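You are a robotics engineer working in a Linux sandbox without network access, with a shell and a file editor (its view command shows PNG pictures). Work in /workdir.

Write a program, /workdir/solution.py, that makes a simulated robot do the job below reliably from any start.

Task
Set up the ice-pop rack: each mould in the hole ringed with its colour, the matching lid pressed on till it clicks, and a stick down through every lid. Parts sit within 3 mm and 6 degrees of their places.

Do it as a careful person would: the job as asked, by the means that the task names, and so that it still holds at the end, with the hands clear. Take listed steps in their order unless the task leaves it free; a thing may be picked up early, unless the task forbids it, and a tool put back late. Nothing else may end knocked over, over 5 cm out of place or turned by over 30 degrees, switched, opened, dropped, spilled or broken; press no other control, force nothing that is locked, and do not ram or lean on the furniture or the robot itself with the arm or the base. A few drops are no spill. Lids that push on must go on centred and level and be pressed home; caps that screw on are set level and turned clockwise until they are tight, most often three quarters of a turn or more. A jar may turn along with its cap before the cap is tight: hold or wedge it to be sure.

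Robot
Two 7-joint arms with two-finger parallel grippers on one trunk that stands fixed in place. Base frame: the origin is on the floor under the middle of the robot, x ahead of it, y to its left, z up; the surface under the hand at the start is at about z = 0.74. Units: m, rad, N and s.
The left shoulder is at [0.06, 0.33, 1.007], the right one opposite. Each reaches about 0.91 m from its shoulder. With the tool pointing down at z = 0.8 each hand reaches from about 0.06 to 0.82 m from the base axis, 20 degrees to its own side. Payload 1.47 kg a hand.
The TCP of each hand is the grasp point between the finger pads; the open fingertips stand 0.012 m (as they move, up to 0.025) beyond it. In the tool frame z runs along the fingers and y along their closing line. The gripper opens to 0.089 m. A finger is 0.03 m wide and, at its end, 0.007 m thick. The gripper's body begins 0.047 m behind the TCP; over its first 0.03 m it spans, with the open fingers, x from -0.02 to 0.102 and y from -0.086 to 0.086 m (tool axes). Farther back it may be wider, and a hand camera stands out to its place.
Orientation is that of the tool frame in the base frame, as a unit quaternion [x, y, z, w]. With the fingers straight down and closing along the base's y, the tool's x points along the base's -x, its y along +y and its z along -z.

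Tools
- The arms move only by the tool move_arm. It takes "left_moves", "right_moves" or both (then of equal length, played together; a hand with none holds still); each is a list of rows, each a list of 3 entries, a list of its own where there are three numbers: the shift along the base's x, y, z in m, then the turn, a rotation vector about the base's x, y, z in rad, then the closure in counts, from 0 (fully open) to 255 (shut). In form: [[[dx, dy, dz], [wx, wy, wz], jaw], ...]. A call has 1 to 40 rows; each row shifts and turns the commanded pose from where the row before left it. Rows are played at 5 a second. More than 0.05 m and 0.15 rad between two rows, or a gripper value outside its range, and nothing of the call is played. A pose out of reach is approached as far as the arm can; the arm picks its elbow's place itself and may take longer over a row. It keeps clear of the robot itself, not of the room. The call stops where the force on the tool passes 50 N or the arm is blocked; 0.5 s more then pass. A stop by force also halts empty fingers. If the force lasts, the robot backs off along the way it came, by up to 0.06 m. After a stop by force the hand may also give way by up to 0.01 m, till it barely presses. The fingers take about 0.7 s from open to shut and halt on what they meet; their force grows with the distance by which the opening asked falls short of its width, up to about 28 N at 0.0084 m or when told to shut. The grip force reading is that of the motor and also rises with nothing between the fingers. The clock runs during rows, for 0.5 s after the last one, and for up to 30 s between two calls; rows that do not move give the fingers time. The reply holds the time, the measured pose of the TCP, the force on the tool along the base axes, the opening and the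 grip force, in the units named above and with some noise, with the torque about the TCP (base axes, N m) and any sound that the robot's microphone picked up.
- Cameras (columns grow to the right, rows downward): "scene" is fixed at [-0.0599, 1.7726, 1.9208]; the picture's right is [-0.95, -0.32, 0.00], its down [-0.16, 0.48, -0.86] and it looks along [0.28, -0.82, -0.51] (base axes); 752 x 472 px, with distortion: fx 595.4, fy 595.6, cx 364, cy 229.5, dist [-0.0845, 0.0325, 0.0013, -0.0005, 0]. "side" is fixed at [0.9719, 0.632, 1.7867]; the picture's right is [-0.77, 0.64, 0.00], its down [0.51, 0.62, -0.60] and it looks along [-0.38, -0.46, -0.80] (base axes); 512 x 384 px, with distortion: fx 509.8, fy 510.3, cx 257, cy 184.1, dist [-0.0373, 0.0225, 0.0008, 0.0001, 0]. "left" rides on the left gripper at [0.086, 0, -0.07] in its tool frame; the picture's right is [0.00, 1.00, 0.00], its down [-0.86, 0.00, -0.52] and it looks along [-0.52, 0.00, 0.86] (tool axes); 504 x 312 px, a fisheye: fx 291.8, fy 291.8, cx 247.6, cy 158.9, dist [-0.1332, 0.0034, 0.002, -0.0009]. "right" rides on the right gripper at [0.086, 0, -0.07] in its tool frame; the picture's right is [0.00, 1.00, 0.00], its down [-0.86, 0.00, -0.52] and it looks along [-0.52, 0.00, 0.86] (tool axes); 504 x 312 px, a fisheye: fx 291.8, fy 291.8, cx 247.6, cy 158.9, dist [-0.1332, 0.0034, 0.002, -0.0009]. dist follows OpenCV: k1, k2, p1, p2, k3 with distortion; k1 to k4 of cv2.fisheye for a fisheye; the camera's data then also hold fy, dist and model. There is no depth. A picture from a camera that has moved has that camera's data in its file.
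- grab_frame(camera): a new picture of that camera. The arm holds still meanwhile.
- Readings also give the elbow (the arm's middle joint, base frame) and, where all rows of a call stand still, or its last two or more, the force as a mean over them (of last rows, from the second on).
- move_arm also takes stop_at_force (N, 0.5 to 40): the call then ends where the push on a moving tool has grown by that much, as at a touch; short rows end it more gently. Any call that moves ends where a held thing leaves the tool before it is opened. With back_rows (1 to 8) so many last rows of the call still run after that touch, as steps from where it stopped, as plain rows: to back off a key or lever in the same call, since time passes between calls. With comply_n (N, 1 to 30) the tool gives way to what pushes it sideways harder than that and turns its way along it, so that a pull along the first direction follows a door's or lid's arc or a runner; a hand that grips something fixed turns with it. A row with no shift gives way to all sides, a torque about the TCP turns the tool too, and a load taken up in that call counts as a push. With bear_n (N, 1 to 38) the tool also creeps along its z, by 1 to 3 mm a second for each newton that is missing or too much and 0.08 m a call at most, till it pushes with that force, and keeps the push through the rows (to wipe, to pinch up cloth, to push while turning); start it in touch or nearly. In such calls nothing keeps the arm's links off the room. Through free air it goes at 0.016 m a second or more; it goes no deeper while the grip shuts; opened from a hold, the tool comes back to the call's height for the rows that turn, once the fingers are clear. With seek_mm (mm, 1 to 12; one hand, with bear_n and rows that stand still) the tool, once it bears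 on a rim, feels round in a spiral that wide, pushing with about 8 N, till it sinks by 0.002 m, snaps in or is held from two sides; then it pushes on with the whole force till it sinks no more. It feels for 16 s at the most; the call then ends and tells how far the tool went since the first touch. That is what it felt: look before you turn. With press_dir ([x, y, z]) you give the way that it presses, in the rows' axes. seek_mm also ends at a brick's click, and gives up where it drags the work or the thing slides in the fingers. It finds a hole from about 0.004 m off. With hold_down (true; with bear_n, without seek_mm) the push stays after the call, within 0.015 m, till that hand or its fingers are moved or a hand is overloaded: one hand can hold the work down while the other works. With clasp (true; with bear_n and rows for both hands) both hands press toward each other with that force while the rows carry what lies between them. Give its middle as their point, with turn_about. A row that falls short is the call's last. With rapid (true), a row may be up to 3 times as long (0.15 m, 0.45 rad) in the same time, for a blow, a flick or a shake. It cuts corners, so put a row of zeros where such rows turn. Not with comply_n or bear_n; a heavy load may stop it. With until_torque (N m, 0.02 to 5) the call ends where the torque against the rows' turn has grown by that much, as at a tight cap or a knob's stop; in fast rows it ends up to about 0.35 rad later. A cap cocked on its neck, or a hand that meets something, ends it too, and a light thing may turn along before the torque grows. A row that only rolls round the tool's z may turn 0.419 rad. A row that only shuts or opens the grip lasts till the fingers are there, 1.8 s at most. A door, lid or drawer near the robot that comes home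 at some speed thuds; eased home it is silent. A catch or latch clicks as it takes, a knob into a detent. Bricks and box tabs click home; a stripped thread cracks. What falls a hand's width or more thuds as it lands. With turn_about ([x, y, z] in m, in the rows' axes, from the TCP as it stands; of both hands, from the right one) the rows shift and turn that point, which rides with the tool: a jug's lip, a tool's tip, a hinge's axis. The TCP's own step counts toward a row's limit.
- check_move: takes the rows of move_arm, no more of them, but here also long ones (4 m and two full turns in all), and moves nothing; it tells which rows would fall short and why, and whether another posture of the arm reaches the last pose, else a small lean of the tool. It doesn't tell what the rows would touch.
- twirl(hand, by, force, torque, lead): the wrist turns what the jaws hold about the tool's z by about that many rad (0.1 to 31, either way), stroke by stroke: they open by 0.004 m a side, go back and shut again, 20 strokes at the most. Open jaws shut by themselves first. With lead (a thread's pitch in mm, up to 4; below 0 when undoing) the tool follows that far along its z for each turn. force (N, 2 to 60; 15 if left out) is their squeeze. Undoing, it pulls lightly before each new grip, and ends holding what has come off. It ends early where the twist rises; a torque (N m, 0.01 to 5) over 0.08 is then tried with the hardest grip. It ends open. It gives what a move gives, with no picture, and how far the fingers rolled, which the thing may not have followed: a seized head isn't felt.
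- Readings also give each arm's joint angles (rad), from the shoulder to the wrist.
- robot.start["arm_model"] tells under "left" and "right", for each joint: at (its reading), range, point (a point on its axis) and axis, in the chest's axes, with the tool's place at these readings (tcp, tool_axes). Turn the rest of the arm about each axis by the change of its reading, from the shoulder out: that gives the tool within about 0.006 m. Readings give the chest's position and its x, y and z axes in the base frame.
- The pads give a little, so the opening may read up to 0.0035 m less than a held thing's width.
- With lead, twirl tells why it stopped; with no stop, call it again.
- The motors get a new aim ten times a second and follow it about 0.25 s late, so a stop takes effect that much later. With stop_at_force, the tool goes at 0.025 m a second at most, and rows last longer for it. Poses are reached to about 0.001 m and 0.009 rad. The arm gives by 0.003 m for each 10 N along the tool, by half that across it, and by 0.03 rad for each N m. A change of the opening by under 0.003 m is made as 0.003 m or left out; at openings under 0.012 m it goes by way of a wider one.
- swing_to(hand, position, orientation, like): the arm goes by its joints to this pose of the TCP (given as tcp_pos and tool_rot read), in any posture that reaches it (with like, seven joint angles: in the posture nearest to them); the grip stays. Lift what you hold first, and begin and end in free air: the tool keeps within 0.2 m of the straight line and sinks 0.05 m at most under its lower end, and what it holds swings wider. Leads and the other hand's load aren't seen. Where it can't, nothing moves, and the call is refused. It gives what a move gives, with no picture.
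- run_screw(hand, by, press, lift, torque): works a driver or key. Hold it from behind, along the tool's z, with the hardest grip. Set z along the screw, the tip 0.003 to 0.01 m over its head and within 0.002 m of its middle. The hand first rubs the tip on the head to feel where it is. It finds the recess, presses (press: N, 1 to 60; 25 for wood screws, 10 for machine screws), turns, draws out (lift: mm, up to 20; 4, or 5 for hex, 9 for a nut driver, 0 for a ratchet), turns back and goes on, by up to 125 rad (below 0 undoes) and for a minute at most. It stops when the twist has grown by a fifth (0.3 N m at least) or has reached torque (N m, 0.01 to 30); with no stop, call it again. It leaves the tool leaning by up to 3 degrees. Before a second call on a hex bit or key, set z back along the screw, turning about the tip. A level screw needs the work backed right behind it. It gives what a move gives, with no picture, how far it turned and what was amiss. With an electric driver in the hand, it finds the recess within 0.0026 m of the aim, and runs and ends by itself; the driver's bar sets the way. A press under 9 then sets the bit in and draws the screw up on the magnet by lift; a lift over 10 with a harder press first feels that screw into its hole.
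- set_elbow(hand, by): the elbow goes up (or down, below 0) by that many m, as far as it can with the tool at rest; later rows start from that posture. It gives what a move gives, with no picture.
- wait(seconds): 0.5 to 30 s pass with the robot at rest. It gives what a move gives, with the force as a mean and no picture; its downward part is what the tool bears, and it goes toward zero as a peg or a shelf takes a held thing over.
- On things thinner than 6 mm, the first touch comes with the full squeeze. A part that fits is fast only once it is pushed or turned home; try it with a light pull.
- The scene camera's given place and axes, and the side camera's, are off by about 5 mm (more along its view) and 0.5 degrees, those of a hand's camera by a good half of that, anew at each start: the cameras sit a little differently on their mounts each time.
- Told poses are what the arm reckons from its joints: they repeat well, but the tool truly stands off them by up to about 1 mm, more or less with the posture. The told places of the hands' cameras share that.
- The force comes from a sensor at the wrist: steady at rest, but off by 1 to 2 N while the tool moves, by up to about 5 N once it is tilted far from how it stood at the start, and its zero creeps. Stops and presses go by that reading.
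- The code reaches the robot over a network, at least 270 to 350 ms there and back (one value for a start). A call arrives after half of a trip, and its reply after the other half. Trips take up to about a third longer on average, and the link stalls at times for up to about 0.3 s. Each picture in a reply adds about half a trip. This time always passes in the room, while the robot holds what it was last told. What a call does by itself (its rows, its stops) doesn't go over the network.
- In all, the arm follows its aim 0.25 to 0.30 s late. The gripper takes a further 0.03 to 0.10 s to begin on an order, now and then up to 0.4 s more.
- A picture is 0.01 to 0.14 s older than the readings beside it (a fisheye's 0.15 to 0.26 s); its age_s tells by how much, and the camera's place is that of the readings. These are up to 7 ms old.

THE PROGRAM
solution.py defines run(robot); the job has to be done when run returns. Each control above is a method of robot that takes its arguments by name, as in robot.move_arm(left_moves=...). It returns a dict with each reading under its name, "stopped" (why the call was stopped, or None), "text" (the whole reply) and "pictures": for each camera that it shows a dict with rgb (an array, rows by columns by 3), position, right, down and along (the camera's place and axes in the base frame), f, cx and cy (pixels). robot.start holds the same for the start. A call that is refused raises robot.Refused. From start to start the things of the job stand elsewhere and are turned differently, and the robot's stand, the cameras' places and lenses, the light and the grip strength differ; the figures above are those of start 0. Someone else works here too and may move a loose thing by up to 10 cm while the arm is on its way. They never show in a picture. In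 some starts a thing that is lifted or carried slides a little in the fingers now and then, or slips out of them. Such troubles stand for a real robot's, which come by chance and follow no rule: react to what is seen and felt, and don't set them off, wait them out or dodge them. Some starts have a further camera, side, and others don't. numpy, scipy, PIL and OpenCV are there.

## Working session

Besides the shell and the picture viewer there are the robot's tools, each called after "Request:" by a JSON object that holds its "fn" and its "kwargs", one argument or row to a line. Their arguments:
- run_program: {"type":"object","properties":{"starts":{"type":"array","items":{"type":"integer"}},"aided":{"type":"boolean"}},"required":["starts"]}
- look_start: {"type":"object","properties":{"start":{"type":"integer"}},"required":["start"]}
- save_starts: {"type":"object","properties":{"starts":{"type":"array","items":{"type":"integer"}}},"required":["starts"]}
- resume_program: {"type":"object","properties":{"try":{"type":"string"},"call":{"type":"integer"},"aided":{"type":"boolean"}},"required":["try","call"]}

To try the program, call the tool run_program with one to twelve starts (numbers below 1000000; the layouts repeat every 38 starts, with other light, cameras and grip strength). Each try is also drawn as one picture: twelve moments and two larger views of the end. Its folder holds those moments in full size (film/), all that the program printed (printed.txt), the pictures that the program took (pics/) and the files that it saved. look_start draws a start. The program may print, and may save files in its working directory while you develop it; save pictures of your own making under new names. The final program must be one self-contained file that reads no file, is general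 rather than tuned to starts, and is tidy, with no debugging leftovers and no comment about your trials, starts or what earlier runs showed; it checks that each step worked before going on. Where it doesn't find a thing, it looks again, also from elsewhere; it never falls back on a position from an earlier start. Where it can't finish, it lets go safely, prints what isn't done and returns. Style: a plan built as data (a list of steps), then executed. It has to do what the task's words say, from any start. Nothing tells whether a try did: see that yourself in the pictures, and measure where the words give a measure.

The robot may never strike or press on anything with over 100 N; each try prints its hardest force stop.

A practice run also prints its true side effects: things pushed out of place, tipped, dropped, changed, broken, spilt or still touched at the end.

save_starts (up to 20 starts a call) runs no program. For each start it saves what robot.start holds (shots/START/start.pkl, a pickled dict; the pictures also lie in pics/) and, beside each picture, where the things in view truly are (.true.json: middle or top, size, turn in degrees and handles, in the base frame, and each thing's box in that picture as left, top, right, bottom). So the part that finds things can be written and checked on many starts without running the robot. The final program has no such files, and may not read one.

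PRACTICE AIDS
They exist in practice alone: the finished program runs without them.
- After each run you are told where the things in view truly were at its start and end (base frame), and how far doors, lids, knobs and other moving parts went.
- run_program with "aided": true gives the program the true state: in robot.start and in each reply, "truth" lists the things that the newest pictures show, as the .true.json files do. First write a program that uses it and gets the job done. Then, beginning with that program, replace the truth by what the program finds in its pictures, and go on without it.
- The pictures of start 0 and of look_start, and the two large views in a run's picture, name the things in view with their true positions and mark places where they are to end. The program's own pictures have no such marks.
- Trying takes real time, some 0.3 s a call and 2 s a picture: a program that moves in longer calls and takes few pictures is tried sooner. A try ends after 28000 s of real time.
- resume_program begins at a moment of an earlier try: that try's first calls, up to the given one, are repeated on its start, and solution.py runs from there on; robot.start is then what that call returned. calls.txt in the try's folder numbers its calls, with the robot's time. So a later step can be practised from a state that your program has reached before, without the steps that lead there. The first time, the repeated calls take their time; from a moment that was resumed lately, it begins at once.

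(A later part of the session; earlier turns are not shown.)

```bash
cd /workdir; cat src/50_scene.py src/60_plan.py
```

```text
# ----------------------------------------------------------------- the scene

CELL = 0.01
FAINT, FOUND, SURE = 0.23, 0.33, 0.5
SEATS = {"mould": 0.01, "lid": 0.075, "stick": 0.013}
SEATED = np.diag([0.02, 0.02, 0.04, 0.001, 0.001, 0.001])


class Scene:
    """What is known of the things on the table, and the two arms that look at them."""

    def __init__(self, robot):
        self.robot = robot
        self.arms = left, right = Arm(robot, "left"), Arm(robot, "right")
        left.other, right.other = right, left
        self.rack = Thing("rack", "grey")
        self.stands = [Thing("stand", "wood") for _ in range(2)]
        self.moulds = {colour: Thing("mould", colour) for colour in HOLES}
        self.lids = {colour: Thing("lid", colour) for colour in HOLES}
        self.sticks = [Thing("stick", "wood") for _ in HOLES]
        self.parts = [*self.lids.values(), *self.moulds.values(), *self.sticks]
        self.seated = {}
        self.room = np.ones(table_grid(CELL).shape[:2])

    def things(self, but=None):
        return [t for t in (self.rack, *self.stands, *self.parts) if t.pose is not None and t is not but]

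    def look(self, arm):
        return View(self.robot.grab_frame(camera=arm.side)["pictures"][arm.side], arm)

    def has(self, kind, colour):
        return any(part.kind == kind and hole == colour for part, hole in self.seated.items())

    def topmost(self):
        """For each hole that holds anything, the part that went in last."""
        return {colour: part for part, colour in self.seated.items()}

    def open_lids(self):
        return [colour for colour, part in self.topmost().items() if part.kind == "lid"]

    def place_of(self, kind, colour):
        """Where a part belongs: a stick in line with its lid's slot, the others in line with the rack."""
        yaw = yaw_of(self.lids[colour].pose) - yaw_of(self.rack.pose) if kind == "stick" else 0.0
        return self.rack.pose @ level(*HOLES[colour], SEATS[kind], yaw)

    def stand_of(self, stick):
        """The stand that the stick is upright in, if any."""
        for stand in self.stands:
            if stand.pose is not None and abs(stick.pose[2, 2]) > 0.98 and stand.distance(stick.middle - 0.04 * UP) < 0:
                return stand
        return None

    def move(self, holder, pose):
        """Gives the rack or a stand a new pose, and moves along what sits in it."""
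        inside = self.seated if holder is self.rack else [
            stick for stick in self.things() if stick.kind == "stick" and self.stand_of(stick) is holder]
        for part in inside:
            part.pose = pose @ inverse(holder.pose) @ part.pose
        holder.pose = pose

    def refitted(self, holder, views):
        """A copy of the rack or a stand, where the views show it."""
        ghost = Thing(holder.kind, holder.colour, level(*holder.pose[:2, 3], TABLE, yaw_of(holder.pose)))
        snap(views, ghost, self.things(holder), SLIGHT)
        adjust(views, {ghost: SLIGHT}, self.things(holder))
        return ghost

    def track(self, holder, views):
        """Fits the rack or a stand anew; tells whether it is still about where it was."""
        ghost, others = self.refitted(holder, views), self.things(holder)
        if edge_support(views, ghost, others) > 0.65:
            self.move(holder, ghost.pose)
        return edge_support(views, ghost, others, unseen=1.0) > 0.72

    def rack_views(self, arm):
        """The hand's view of the rack, and that of the other hand if it watches, brought in line by the rack."""
        views = [self.look(arm)]
        if not self.track(self.rack, views):
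            raise Setback("the rack is not where it was")
        if not arm.other.parked:
            view = self.look(arm.other)
            view.tool = self.rack.pose @ inverse(self.refitted(self.rack, [view]).pose) @ view.tool
            views.append(view)
        return views

    def sits(self, part, colour, views):
        """Whether the views show the part at its place in that hole; if so, it takes that pose."""
        place = self.place_of(part.kind, colour)
        if part.kind == "stick":
            if not shows_stick(views[0], place):
                return False
            part.pose = place
            return True
        seat, top = level(*place[:3, 3], yaw_of(part.pose)), 2 * part.shape.middle * UP
        ghost = Thing(part.kind, part.colour, seat)
        score = refine(views, ghost, self.things(part), SEATED)
        if score < FAINT or norm(carry(ghost.pose, top) - carry(seat, top)) > 0.006 or lean_of(ghost.pose) > 0.1:
            return False
        part.pose = level(*place[:3, 3], yaw_of(ghost.pose))
        return True

    def moved_part(self, view):
        """A loose part that the view should show plainly and does not, if there is one."""
        others = self.things()
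        for part in others:
            if part.kind in ("mould", "lid") and part not in self.seated and norm(part.middle - view.eye) < 0.35:
                if Edges(view, part, others, 1).count > 50 and colour_support([view], part, others) < 0.1:
                    return part
        return None

    def map_room(self, views):
        """Notes how far each cell of the table is from anything that is neither table nor a thing of the job."""
        points = table_grid(CELL).reshape(-1, 3)
        table, visible = np.zeros((2, len(points)), bool)
        for view in views:
            table |= view.lookup(ndimage.binary_erosion(view.mask("table")), view.project(points))
            visible |= view.sees(points, self.things())
        near_things = np.min([thing.distance(points) for thing in self.things()], axis=0) < 0.012
        foreign = (visible & ~table & ~near_things & (points[:, 0] > 0.28)).reshape(self.room.shape)
        foreign = ndimage.binary_opening(foreign, np.ones((4, 4)))
        self.room = CELL * (ndimage.distance_transform_edt(~foreign) - ndimage.distance_transform_edt(foreign) - 0.5)

    def room_at(self, points):
        """The distance to foreign things, which lean away from the robot as the instruction card does."""
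        feet = points[..., :2] - (points[..., 2:] - TABLE) * (0.3, 0)
        index = ((feet - WORK_AREA[0]) / CELL).reshape(-1, 2).T
        return ndimage.map_coordinates(self.room, index, order=1, mode="nearest").reshape(feet.shape[:-1])

    def find_rack(self, views, arms=()):
        """Looks for the rack all over the table; with arms, also sets right how their cameras sit."""
        ghost, mounts = Thing("rack", "grey", rack_guess(views)), [arm.mount for arm in self.arms]
        inside = [Thing(part.kind, part.colour, ghost.pose @ inverse(self.rack.pose) @ part.pose) for part in self.seated]
        adjust(views, {ghost: RESTING}, inside, (7, 5, 4, 3, 2, 1.5), arms)
        if edge_support(views, ghost, inside) < 0.45:
            for arm, mount in zip(self.arms, mounts):
                arm.mount = mount
            return False
        self.move(self.rack, ghost.pose)
        return True

    def find_upright(self, things, views):
        for thing in things:
            score, pose = search(views, thing, self.things(thing))
            thing.pose = pose if score > FOUND else None

    def fill_slots(self, views):
        """Takes the sticks that are seen in the stands for those that are missing."""
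        slots = [stand.pose @ level(x, 0, 0.01) for stand in self.stands if stand.pose is not None for x in SLOTS]
        missing = [stick for stick in self.sticks if stick.pose is None]
        for pose in slots:
            if missing and support(views, Thing("stick", "wood", pose), self.things()) > FAINT:
                missing.pop(0).pose = pose

    def first_sight(self, views):
        """Finds the things that stand on the table, and with them how the cameras sit on the hands."""
        if self.find_rack(views, self.arms):
            self.find_upright(self.stands, views)
            self.fill_slots(views)
            self.find_upright([*self.lids.values(), *self.moulds.values()], views)
            for stick in self.sticks:
                stick.pose = None
            adjust(views, dict.fromkeys(self.things(), RESTING), self.things(), (6, 5, 4, 3, 2, 2, 1.5, 1.5), self.arms)
            self.map_room(views)
            self.take_stock(views)

    def take_stock(self, views):
        """Checks all that was known against new views, and forgets what is not there any more."""
        if not self.track(self.rack, views) and not self.find_rack(views):
            raise Setback("the rack is nowhere to be seen")
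        for stick in self.sticks:
            if stick.pose is not None and self.stand_of(stick):
                stick.pose = None
        self.find_upright([stand for stand in self.stands if stand.pose is None or not self.track(stand, views)], views)
        for part in self.parts:
            if part.pose is not None and part not in self.seated and refine(views, part, self.things()) < SURE:
                part.pose = None
        self.fill_slots(views)


# ----------------------------------------------------------------- choosing hand and grip

FINGER_HALF_WIDTH = 0.015
MAX_LEAN = np.radians(64)
SLANTS = {"stick": [(54, 90), (54, 0)]}
STOPOVER_COST = 3.0
IMPOSSIBLE = 1000.0


@functools.cache
def finger_points(opening):
    """Points on the outside of the fingers, in the tool frame."""
    half, tip = opening * 500, tip_length(opening) * 1000
    return np.vstack([box((-15, -7.5, 0, 7.5, 15), (-half - out, half + out), (tip - back,))
                      for out, back in ((0, 0), (7, 0), (14.5, 7), (0, 15), (15, 20), (0, 30), (17, 35))]) / 1000


@functools.cache
def body_points(opening):
    """Points on the outside of the links, the palm, the camera and the wrist, in the tool frame."""
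    half, tip = opening * 500, tip_length(opening) * 1000
    angles = np.linspace(0, 2 * np.pi, 12, endpoint=False)
    parts = [box((-20, 0, 20), np.linspace(-1, 1, 5) * (half + 30), (tip - 48,)),
             box((-22, 0, 22), np.linspace(-1, 1, 7) * min(half + 50, 86), (-47, -77)),
             box((45, 75, 102), (-30, 0, 30), (-47, -75, -100))]
    parts += [np.c_[52 * np.cos(angles), 60 * np.sin(angles), np.full(12, z)] for z in range(-90, -300, -40)]
    return np.vstack(parts) / 1000


def fingers_at(corner, tilt, opening):
    """The tilted tool, with the lower corner of its fingertips (their middle if level) at the given x and z."""
    pose = tool_pose((0, 0, 0), 0, tilt)
    lowest = carry(pose, (np.sign(tilt) * FINGER_HALF_WIDTH, 0, tip_length(opening)))
    return shifted(pose, (np.sign(tilt) * corner[0], 0, corner[1]) - lowest)


class Grip:
    """A way to hold a part: the tool's pose in its frame, and the opening of the fingers on it and round it."""

    def __init__(self, frame, corner, tilt, width, gap, cost=0.0, skims=False):
        self.tool = frame @ fingers_at(corner, tilt, width)
        self.tilt, self.width, self.opening, self.cost, self.skims = tilt, width, width + 2 * gap, cost, skims


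@functools.cache
def grips_for(kind):
    """Grips from either end, with the fingers tilted against the part's axis in steps."""
    upright, crosswise, grips = np.eye(4), level(0, 0, 0, np.pi / 2), []
    from_below = upended(SHAPES[kind], upright)
    for tilt in np.radians(np.arange(-90, 91, 9)):
        past_axis = np.interp(abs(tilt), np.radians([11, 27, 45, 63, 72]), [-0.015, -0.006, -0.001, 0.006, 0.009])
        if kind == "mould":
            grips += [Grip(upright, (past_axis, 0.056), tilt, 0.0466, 0.008),
                      Grip(from_below, (past_axis - 0.004 * np.sin(abs(tilt)), 0.052), tilt, 0.038, 0.01)]
        elif kind == "lid":
            grips += [Grip(upright, (past_axis, 0.002), tilt, 0.0535, 0.007),
                      Grip(from_below, (past_axis, 0.006), tilt, 0.0535, 0.007)]
        else:
            for frame, width, depth, cost in (upright, 0.002, 0.004, 0.0), (crosswise, 0.01, 0.0008, 1.0):
                gap = (0.02 - width) / 2
                grips += [Grip(frame, (past_axis, 0.092), tilt, width, gap, cost)]
                for place in (0.105, 0.085, 0.065) if abs(tilt) > 0.7 else ():
                    corner = (depth, place) - 2 * FINGER_HALF_WIDTH * np.array([np.cos(tilt), np.sin(abs(tilt))])
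                    grips += [Grip(frame, corner, tilt, width, gap, cost + 3.0, skims=True)]
    return grips


def lift_height(scene, part, pose):
    """How far the part, lying at the pose, has to rise to get clear of what stands round it."""
    ghost = Thing(part.kind, part.colour, pose)
    foot = np.r_[ghost.middle[:2], TABLE]
    tops = [other.heights[1] for other in scene.things(part)
            if other.distance(foot) < 0.07 and not other.kind == part.kind == "stick"]
    return max([0.02] + [top - ghost.heights[0] for top in tops]) + 0.012


def crowding(gaps):
    return (np.maximum(0.012 - gaps, 0) / 0.005) ** 2 + 10 * np.maximum(0.001 - gaps, 0) / 0.001


class Stop:
    """A pose of a part, with how awkward it is there for each arm, spin of the part and grip."""

    def __init__(self, scene, part, pose, spin=0.0, colour=None, cost=0.0):
        self.part, self.pose, self.colour, self.arms = part, pose, colour, scene.arms
        if part.kind == "stick":
            self.twins = np.array(spun(pose, 2) + spun(upended(part.shape, pose), 2))
        else:
            self.twins = np.array(spun(pose @ level(0, 0, 0, spin), 24))
        self.costs = cost + np.array([self.awkwardness(scene, arm) for arm in scene.arms])

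    def awkwardness(self, scene, arm):
        grips = grips_for(self.part.kind)
        tools = self.twins[:, None] @ np.array([grip.tool for grip in grips])
        fingers = np.array([finger_points(grip.opening) for grip in grips])
        lowest = np.einsum("sgj,gpj->sgp", tools[..., 2, :3], fingers).min(-1) + tools[..., 2, 3]
        able = (tools[..., 2, 2] < -np.cos(MAX_LEAN)) & (abs(tools[..., 2, 1]) < 0.2) & (lowest > TABLE - 0.001)
        lifted = rigid(shift=UP * lift_height(scene, self.part, self.pose))
        able[able] = arm.reaches(tools[able]) & arm.reaches(lifted @ tools[able])
        costs = np.full(able.shape, IMPOSSIBLE)
        if not able.any():
            return costs
        tools, bodies = tools[able], np.array([body_points(grip.opening) for grip in grips])
        hands = np.concatenate([fingers, bodies], axis=1)[np.nonzero(able)[1]]
        points = np.einsum("nij,npj->npi", tools[:, :3, :3], hands) + tools[:, None, :3, 3]
        gaps = [scene.room_at(points).min(1) - 0.004, points[:, fingers.shape[1]:, 2].min(1) - TABLE]
        gaps += [other.distance(points).min(1) for other in scene.things(self.part)
                 if other.distance(self.pose[:3, 3]) < 0.32]
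        stretch, roll = arm.posture(tools)[:2]
        off_centre, lean, camera_low = abs(roll - np.pi), np.arccos(-tools[:, 2, 2].clip(-1, 1)), tools[:, 2, 0] < 0
        misses = sum((norm(tools[:, :3, 3] - miss[:3, 3]) < 0.02) & (dot(tools[:, :3, :3], miss[:3, :3]).sum(-1) > 2.9)
                     for miss in arm.misses)
        costs[able] = (crowding(np.array(gaps)).sum(0) + (lean / 0.64) ** 2 * (1 + camera_low) + 3.0 * misses
                       + (np.maximum(off_centre - 1.9, 0) / 0.5) ** 2 + 0.1 * off_centre
                       + (np.maximum(stretch - 0.62, 0) / 0.015) ** 2)
        return costs


class Route:
    """The least awkward carry between two stops; if aligned, the part ends at the stop's yaw or half a turn off."""

    def __init__(self, start, end, aligned=False):
        grips = grips_for(start.part.kind)
        total = start.costs[:, :, None] + end.costs[:, None] + [grip.cost for grip in grips]
        if aligned:
            spins = np.arange(len(start.twins))
            total += IMPOSSIBLE * ((spins[:, None] - spins) % (len(spins) // 2) > 0)[..., None]
        self.side, taken, placed, self.choice = np.unravel_index(total.argmin(), total.shape)
        self.cost, self.part, self.arm, self.grip = total.min(), start.part, start.arms[self.side], grips[self.choice]
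        self.hold = inverse(start.twins[taken] @ self.grip.tool) @ start.pose
        self.start, self.goal, self.colour = start.pose, end.twins[placed] @ self.grip.tool @ self.hold, end.colour

    def way_out(self, scene):
        """Where to lay the part down if it can't be brought to its place; a stick may be let go aslant."""
        stops = stopovers(scene, self.part, RESTS[self.part.kind] + SLANTS.get(self.part.kind, []))
        costs = np.array([stop.costs[self.side, :, self.choice] for stop in stops])
        if not stops or costs.min() >= IMPOSSIBLE:
            return self.start
        stop, placed = np.unravel_index(costs.argmin(), costs.shape)
        return stops[stop].twins[placed] @ self.grip.tool @ self.hold


def stopovers(scene, part, rests):
    """Ways to lay the part down at the places with most room that both arms reach."""
    points = table_grid(CELL).reshape(-1, 3)
    points = points[points[:, 0] > 0.35]
    space = np.min([scene.room_at(points)] + [other.distance(points) for other in scene.things(part)], axis=0)
    farther = np.max([norm((points - arm.shoulder)[:, :2]) for arm in scene.arms], axis=0)
    merit = 3 * np.minimum(space, 0.1) - 0.5 * np.maximum(farther, 0.65) - 0.2 * abs(points[:, 0] - 0.48)
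    merit[space < part.shape.radius + 0.008] = -np.inf
    poses = []
    while merit.max() > -np.inf and len(poses) < 60:
        spot = points[merit.argmax()]
        merit[norm(points - spot) < 0.09] = -np.inf
        for lean, spin in rests:
            yaws = np.radians(np.arange(0, 360, 40)) if lean % 180 else [0.0]
            poses += [level(*spot[:2], 0, yaw) @ rest_pose(part.kind, lean, spin) for yaw in yaws]
    return [Stop(scene, part, pose, cost=lean_of(pose)) for pose in poses]


def plan_carry(scene, part, colours):
    """The next carry on the easiest way, direct or by stopovers, to the part's place in one of the holes."""
    spin = np.arctan2(part.pose[2, 1], part.pose[2, 0]) if abs(part.pose[2, 2]) < 0.99 else 0.0
    if part.kind == "stick":
        part.pose = part.pose @ level(0, 0, 0, wrap(spin, np.pi / 2))
    start = Stop(scene, part, part.pose, spin)
    ends = [Stop(scene, part, raised(scene.place_of(part.kind, colour), short), spin, colour, 100 * short)
            for colour in colours for short in ((0, 0.012) if part.kind == "stick" else (0,))]
    best = min((Route(start, end, part.kind == "lid") for end in ends), key=lambda route: route.cost)
    total = best.cost
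    stops = stopovers(scene, part, RESTS[part.kind]) if total > 2 * STOPOVER_COST else []
    if stops:
        to_go = np.array([min(Route(stop, end).cost for end in ends) for stop in stops]) + STOPOVER_COST
        between = np.array([[Route(a, b).cost for b in stops] for a in stops]) + STOPOVER_COST
        for _ in range(2):
            to_go = np.minimum(to_go, (between + to_go).min(1))
        for stop, rest in zip(stops, to_go):
            route = Route(start, stop)
            if route.cost + rest < total:
                best, total = route, route.cost + rest
    if total >= IMPOSSIBLE:
        part.pose = None
        raise Setback(f"no hand can bring the {part} to its place")
    return best


def choose_stick(scene, sticks, colours, colour):
    """The stick for the lid of that colour when all are shared out, with the easiest ones taken first."""
    starts = [Stop(scene, stick, stick.pose) for stick in sticks]
    ends = [Stop(scene, sticks[0], scene.place_of("stick", other)) for other in colours]
    costs = np.array([[Route(start, end).cost for start in starts] for end in ends])
    row = colours.index(colour)
    costs[row] *= 2
    return sticks[dict(zip(*linear_sum_assignment(costs))).get(row, costs[row].argmin())]
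```

```bash
cd /workdir; cat src/70_job.py
```

```text
# ----------------------------------------------------------------- moving about and looking

# Where the left hand looks from (x, y, yaw in degrees); the right hand mirrors it.
LOOKOUTS = [(0.58, 0.17, 35), (0.56, 0.15, 125), (0.58, 0.15, 215), (0.54, 0.17, 295)]
FURTHER_LOOKOUTS = [(0.5, 0.42, 90), (0.62, 0.45, 190), (0.42, 0.2, 240), (0.68, 0.3, 315)]
LOOKOUT_HEIGHT = 1.05
CLEAR_HEIGHT = TABLE + 0.145


def close_up(point, yaw):
    return tool_pose((*point[:2], CLEAR_HEIGHT + 0.04), yaw) @ rigid(shift=(0.04, 0, 0))


class Crew:
    """The two arms, of which one works over the table while the other waits at its side."""

    def __init__(self, robot):
        self.scene = Scene(robot)
        self.first_views = [View(robot.start["pictures"][arm.side], arm) for arm in self.scene.arms]

    def kept_clear(self, arm, pose):
        """The pose, drawn toward the shoulder till the hand can turn there without touching anything tall."""
        for _ in range(8):
            if pose[0, 3] > 0.6 and self.scene.room_at(pose[:3, 3]) < 0.13:
                pose = shifted(pose, 0.02 * unit((arm.shoulder - pose[:3, 3]) * (1, 1, 0)))
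        return pose

    def travel(self, arm, target, jaw=None, cramped=False):
        """Goes up, across above everything on the table, and down to the target; by touch if it is cramped there."""
        points = np.vstack([finger_points(SHUT), body_points(OPEN)])
        if arm.load:
            points = np.vstack([points, carry(arm.hold, arm.load.shape.corners)])
        hang = max(-(points @ pose[2, :3]).min() for pose in (arm.pose, target))
        ends = [raised(pose, max(0, CLEAR_HEIGHT + max(hang, 0.04) - pose[2, 3])) for pose in (arm.pose, target)]
        arm.parked = False
        if jaw is not None:
            arm.go(ends[0])
            arm.jaw = jaw
        arm.go(ends[0], self.kept_clear(arm, ends[0]), self.kept_clear(arm, ends[1]), ends[1])
        arm.raise_elbow()
        arm.descend(target, cramped)

    def park(self, arm):
        if not arm.parked:
            point = np.array([0.38, 0.52 * arm.sign, LOOKOUT_HEIGHT])
            self.travel(arm, tool_pose(point, arm.bearing(point) + np.clip(arm.roll, 1.6, 4.7)))
            arm.parked = True

    def post_watch(self, arm):
        """Brings the other hand to where it sees the held part from the side, as squarely as it can."""
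        other, places = arm.other, []
        for azimuth, askance in itertools.product(np.radians(np.arange(30, 181, 15)) * other.sign, (0, -0.6, 0.6)):
            side = np.array([np.cos(azimuth), np.sin(azimuth), 0.0])
            pose = tool_pose((0, 0, 0), azimuth + np.pi + askance, 0.5)
            pose = shifted(pose, arm.load.middle + 0.31 * side + 0.17 * UP - carry(pose, other.mount[:3, 3]))
            hands = carry(pose, body_points(OPEN)), carry(arm.pose, body_points(arm.opening))
            if other.reaches(pose) and self.scene.room_at(hands[0]).min() > 0.03 and cdist(*hands).min() > 0.07:
                places.append((abs(side @ arm.pose[:3, 1]) + 0.4 * abs(side[1]) - 0.1 * abs(askance), pose))
        for _, pose in sorted(places, key=lambda place: -place[0]):
            if other.can_go(pose):
                with contextlib.suppress(Setback):
                    self.travel(other, pose, OPEN)
                return

    def look_from(self, arm, poses):
        """Views from poses that are given in the order of their yaw."""
        self.park(arm.other)
        views = []
        for pose in sorted(poses, key=lambda pose: arm.posture(pose)[1], reverse=bool(arm.roll > np.pi)):
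            self.travel(arm, arm.drawn_in(self.kept_clear(arm, pose)), OPEN)
            views.append(self.scene.look(arm))
        return views

    def look_round(self, lookouts):
        return [view for arm in sorted(self.scene.arms, key=lambda arm: arm.parked) for view in self.look_from(
            arm, [tool_pose((x, y * arm.sign, LOOKOUT_HEIGHT), np.radians(yaw * arm.sign)) for x, y, yaw in lookouts])]

    def nearer_arm(self, point):
        return min(self.scene.arms, key=lambda arm: norm(point - arm.shoulder) + 0.05 * arm.parked)

    def look_at(self, point):
        """Close views of the point from two sides."""
        arm = self.nearer_arm(point)
        return self.look_from(arm, [close_up(point, arm.bearing(point) + roll) for roll in np.radians([105, 255])])

    def look_into(self, place):
        """A close view of a place in the rack, aslant so that a stick shows both its face and its lean."""
        arm = self.nearer_arm(place[:3, 3])
        poses = np.array([close_up(place[:3, 3], yaw_of(place) + yaw) for yaw in np.radians([45, 135, 225, 315])])
        stretch, roll = arm.posture(poses)[:2]
        effort = 40 * np.maximum(stretch, MAX_STRETCH) + abs(roll - arm.roll) + 9 * (abs(roll - np.pi) > 2.4)
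        return self.look_from(arm, [poses[effort.argmin()]])

    def confirm(self, part, colour, views=()):
        """Checks that the part sits in that hole, if need be from close by; if it does not, it counts as lost."""
        scene = self.scene
        place = scene.place_of(part.kind, colour)
        if views and scene.sits(part, colour, views) or scene.sits(part, colour, self.look_into(place)):
            scene.seated[part] = colour
        else:
            scene.seated.pop(part, None)
            part.pose = None
        return part in scene.seated

    def inspect(self, colour):
        """Checks from close by that what went last into that hole is still in place."""
        part = self.scene.topmost().get(colour)
        if part:
            self.confirm(part, colour)

    def hunt(self, part, views):
        """Looks for a part however it may lie, and checks what it finds from close by."""
        if part.kind == "stick" and any(self.confirm(part, colour) for colour in self.scene.open_lids()):
            return
        decoys = []
        for _ in range(3):
            _, part.pose = search(views, part, self.scene.things(part) + decoys, anyhow=True)
            if part.pose is None:
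                return
            spot = part.middle
            close = self.look_at(spot)
            views += close
            _, pose = search(views, part, self.scene.things(part) + decoys, anyhow=True, near=spot)
            part.pose = pose
            if pose is not None and support(close, part, self.scene.things()) > (FOUND + SURE) / 2:
                return
            decoys += [Thing(part.kind, part.colour, pose)] if pose is not None else []
        part.pose = None

    def survey(self):
        """Brings the scene up to date, going to further places while something is missing."""
        scene, views = self.scene, self.first_views
        self.first_views, known = [], scene.rack.pose is not None
        for lookouts in LOOKOUTS, FURTHER_LOOKOUTS:
            views += self.look_round(lookouts)
            if scene.rack.pose is None:
                scene.first_sight(views)
            elif known and lookouts is LOOKOUTS:
                scene.take_stock(views)
                for colour, part in scene.topmost().items():
                    if part.kind != "stick":
                        self.confirm(part, colour, views)
            for part in scene.parts:
                if part.pose is None and scene.rack.pose is not None:
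                    self.hunt(part, views)
            if all(part.pose is not None for part in scene.parts):
                break
        if scene.rack.pose is None:
            raise Setback("the rack is nowhere to be seen")
        scene.map_room(views)


# ----------------------------------------------------------------- handling

HOVER, LAST_LOOK, AIM_HEIGHT = 0.075, 0.03, 0.013
ENTRY = {"mould": 0.05, "lid": 0.01, "stick": 0.081}
LID_TOP, PRESS_OPENING = 0.012, 0.041
SLIDES = list(itertools.product((0, -1, 1, -2, 2), (0, -2, 2)))
CRAMPED, ATTEMPTS = 12.0, 5


def held_spread(arm, scale):
    """The ways that a part can sit differently between the pads; the scale widens those in which it can slide."""
    part, none = arm.load, np.zeros(3)
    closing, axis = arm.pose[:3, 1], part.pose[:3, 2]
    across = np.cross(closing, axis)
    lever = part.middle - carry(arm.pose, (0, 0, 0.015))
    turns = [0.01 * scale * closing, 0.006 * across, (0.04 if part.kind == "lid" else 0.005) * axis]
    shifts = [0.0003 * scale * axis, (0.0006 + 0.0002 * scale) * across, 0.0005 * closing]
    return np.array([np.r_[turn, np.cross(turn, lever)] for turn in turns] + [np.r_[none, s] for s in shifts]).T


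class Job(Crew):
    def __init__(self, robot):
        super().__init__(robot)
        self.route, self.fresh, self.silent_lids = None, False, []

    def locate(self, arm, part):
        """Checks in a new picture that the part and its neighbours are where they were, and fits it anew."""
        scene, view = self.scene, self.scene.look(arm)
        stand = scene.stand_of(part) if part.kind == "stick" else None
        if not (scene.track(stand, [view]) if stand else refine([view], part, scene.things()) > FOUND / 2):
            part.pose = None
            raise Setback(f"the {part} is not where it was")
        moved = None if self.fresh else scene.moved_part(view)
        if moved:
            raise Setback(f"the {moved} is not where it was")

    def pick(self, route):
        arm, part, grip = route.arm, route.part, route.grip
        to_tool = inverse(route.hold)
        self.park(arm.other)
        arm.misses.append(part.pose @ to_tool)
        self.travel(arm, raised(part.pose @ to_tool, HOVER), grip.opening, route.cost > CRAMPED)
        self.locate(arm, part)
        arm.descend(raised(part.pose @ to_tool, LAST_LOOK), route.cost > CRAMPED)
        self.locate(arm, part)
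        if grip.skims:
            arm.feel(raised(part.pose @ to_tool, 0.005), 3.0)
            left = arm.feel(raised(part.pose @ to_tool, -0.008), 2.0, 0.001) - 0.008
        else:
            left = arm.feel(part.pose @ to_tool, 4.0, 0.006)
        if left > 0.004:
            raise Setback(f"the fingers met something on their way to the {part}")
        arm.set_jaw(SHUT)
        if abs(arm.opening - grip.width) > 0.0035 or arm.opening < 0.0008:
            raise Setback(f"the fingers did not close on the {part}")
        astray = np.eye(4) if grip.skims else inverse(arm.pose) @ part.pose @ to_tool
        arm.hold = rigid(turn_of(astray) * (0, 1, 0), astray[:3, 3] * (1, 0, 1)) @ route.hold
        route.start, arm.load, arm.grasp = part.pose, part, arm.opening
        arm.go(raised(arm.pose, lift_height(self.scene, part, part.pose)), stride=0.02)
        arm.misses.pop()

    def check_load(self, arm, views):
        """Finds how the part sits in the fingers now; a slide has to show clearly, and a stick's from the side."""
        part, others, expected, middle = arm.load, self.scene.things(), arm.load.pose, arm.load.middle
        wide = held_spread(arm, 10)
        adjust(views, {part: held_spread(arm, 1)}, others)
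        fits = [(edge_support(views, part, others) + 0.04, part.pose)]
        for turn, shift in SLIDES if part.kind != "stick" or len(views) > 1 else ():
            part.pose = twisted(expected, turn * wide[:, 0] + shift * wide[:, 3], middle)
            snap(views[-1:], part, others, wide * (0.3, 1, 1, 1, 1, 1), reach=24)
            snap(views[-1:], part, others, held_spread(arm, 4))
            adjust(views, {part: held_spread(arm, 4)}, others)
            if part.apart(expected) > 0.002:
                fits.append((edge_support(views, part, others) - 4 * part.apart(expected), part.pose))
        part.pose = max(fits, key=lambda fit: fit[0])[1]
        arm.hold = inverse(arm.pose) @ part.pose

    def aim(self, arm, in_rack):
        """Brings the held part just above its place, going by pictures of both; gives the tool's pose at that place."""
        part = arm.load
        for _ in range(4):
            before = part.pose
            self.check_load(arm, self.scene.rack_views(arm))
            target = self.scene.rack.pose @ in_rack @ inverse(arm.hold)
            arm.go(raised(target, ENTRY[part.kind] + AIM_HEIGHT), stride=0.015)
            if part.apart(before) < 0.003:
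                break
        return target

    def lower_mould(self, arm, target):
        arm.settle(raised(target, ENTRY["mould"] + 0.005))
        return arm.feel(raised(target, 0.0005), 4.0) < 0.012

    def lower_lid(self, arm, target):
        arm.settle(raised(target, ENTRY["lid"] + 0.002))
        if arm.feel(target, 3.0, 0.002) > 0.0045:
            arm.seek()
        return arm.pose[2, 3] - target[2, 3] < 0.0045 and norm((target - arm.pose)[:2, 3]) < 0.005

    def lower_stick(self, arm, target):
        arm.settle(raised(target, ENTRY["stick"] + 0.004))
        return arm.feel(raised(target, 0.001), 2.5, 0.004) < 0.012

    def press_home(self, arm, lid, tilt):
        """Presses on the lid's ring with both fingertips, harder and harder, till it clicks."""
        seat = self.scene.place_of("lid", lid.colour)[:3, 3]
        on_top = level(*seat, yaw_of(arm.pose @ rigid((0, tilt - np.pi, 0)))) @ fingers_at((0, LID_TOP), tilt, PRESS_OPENING)
        arm.go(raised(on_top, 0.012), stride=0.025)
        arm.set_jaw(PRESS_OPENING)
        arm.feel(raised(on_top, -0.004), 3.0, 0.003)
        for force in 18, 30, 40:
            if not arm.clicked:
                arm.feel(raised(arm.pose, -0.025), force, 0.001)

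    def let_go(self, arm, opening):
        arm.load = None
        arm.set_jaw(opening)

    def put(self, route):
        """Brings the held part into the rack, lets go of it and checks that it sits."""
        scene, arm, part = self.scene, route.arm, route.part
        lower = {"mould": self.lower_mould, "lid": self.lower_lid, "stick": self.lower_stick}[part.kind]
        in_rack, arm.heard = inverse(scene.rack.pose) @ route.goal, ""
        arm.misses.append(route.goal @ inverse(arm.hold))
        self.travel(arm, raised(route.goal @ inverse(arm.hold), ENTRY[part.kind] + AIM_HEIGHT))
        for _ in range(3):
            if part.kind == "stick":
                self.post_watch(arm)
            target = self.aim(arm, in_rack)
            self.park(arm.other)
            if lower(arm, target):
                break
            arm.go(raised(target, ENTRY[part.kind] + AIM_HEIGHT), stride=0.025)
        else:
            raise Setback(f"the {part} does not go into its place")
        self.let_go(arm, route.grip.opening)
        if part.kind == "lid" and not arm.clicked:
            self.press_home(arm, part, route.grip.tilt)
        arm.go(raised(arm.pose, HOVER), stride=0.025)
        if part.kind == "lid" and not arm.clicked:
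            self.silent_lids.append(part)
            if self.silent_lids.count(part) < 3:
                raise Setback(f"the {part} did not click")
        elif part in self.silent_lids:
            self.silent_lids = [lid for lid in self.silent_lids if lid is not part]
        if not self.confirm(part, route.colour, () if part.kind == "stick" else scene.rack_views(arm)):
            raise Setback(f"the {part} does not sit at its place")
        arm.misses.pop()

    def set_down(self, route, pose):
        """Lowers the held part onto the table at the pose, and lets go of it."""
        arm, part = route.arm, route.part
        height = lift_height(self.scene, part, pose)
        self.park(arm.other)
        self.travel(arm, raised(pose @ inverse(arm.hold), height))
        self.check_load(arm, [self.scene.look(arm)])
        target = pose @ inverse(arm.hold)
        arm.settle(raised(target, height))
        arm.feel(raised(target, 0.004), 3.0)
        arm.feel(raised(target, -0.003), 2.5, 0.002)
        self.let_go(arm, route.grip.opening)
        part.pose = pose
        arm.go(raised(arm.pose, HOVER), stride=0.025)

    def next_route(self, kind, colour):
        scene = self.scene
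        if kind != "stick":
            part = (scene.moulds if kind == "mould" else scene.lids)[colour]
            return plan_carry(scene, part, [colour]) if part.pose is not None else None
        colours = scene.open_lids()
        sticks = [stick for stick in scene.sticks if stick.pose is not None and stick not in scene.seated]
        strays = [stick for stick in sticks if not scene.stand_of(stick) and stick.tries < ATTEMPTS]
        if strays:
            return plan_carry(scene, strays[0], colours)
        return plan_carry(scene, choose_stick(scene, sticks, colours, colour), [colour]) if sticks else None

    def recover(self):
        """Lays down what is still held, draws the hand up and looks at everything again."""
        route, self.route = self.route, None
        if route:
            arm = route.arm
            with contextlib.suppress(Setback):
                if arm.load:
                    self.set_down(route, route.way_out(self.scene))
            self.let_go(arm, max(route.grip.opening, min(arm.opening + 0.01, OPEN)))
        self.survey()
        self.fresh = True

    def fit(self, kind, colour):
        """Works on one step of the plan till it is done, or has gone wrong too often."""
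        scene, setbacks = self.scene, 0
        below = {"lid": "mould", "stick": "lid"}.get(kind)
        for _ in range(3 * ATTEMPTS):
            if scene.has(kind, colour) or below and not scene.has(below, colour) or setbacks == ATTEMPTS:
                return
            try:
                self.route = route = self.next_route(kind, colour)
                if route is None:
                    return
                self.pick(route)
                if route.colour:
                    self.put(route)
                else:
                    self.set_down(route, route.goal)
                self.route, self.fresh = None, False
            except Setback as why:
                print(f"{colour} {kind}: {why}; looking again")
                setbacks += 1
                if self.route:
                    self.route.part.tries += 1
                self.recover()

    def stand_down(self):
        """Leaves nothing in the hands, and the hands clear of the table."""
        for arm in self.scene.arms:
            with contextlib.suppress(Setback):
                if arm.load:
                    arm.feel(raised(arm.pose, TABLE - arm.load.heights[0]))
            with contextlib.suppress(Setback):
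                if arm.load:
                    self.let_go(arm, min(arm.opening + 0.016, OPEN))
                self.park(arm)


# ----------------------------------------------------------------- the plan

ROUNDS = 3
PLACINGS = [(kind, colour) for kind in ("mould", "lid", "stick") for colour in HOLES]
PLAN = [("survey",), *(("fit", kind, colour) for kind, colour in PLACINGS), *(("inspect", colour) for colour in HOLES)]


def run(robot):
    job = Job(robot)
    for _ in range(ROUNDS):
        try:
            for name, *arguments in PLAN:
                getattr(job, name)(*arguments)
        except Setback as why:
            print(f"interrupted: {why}")
        job.stand_down()
        undone = [placing for placing in PLACINGS if not job.scene.has(*placing)]
        if not undone:
            break
    for kind, colour in undone:
        print(f"not done: the {kind} for the {colour} hole is not in place")
    for lid in set(job.silent_lids):
        print(f"not sure: no click was heard from the {lid}")
```

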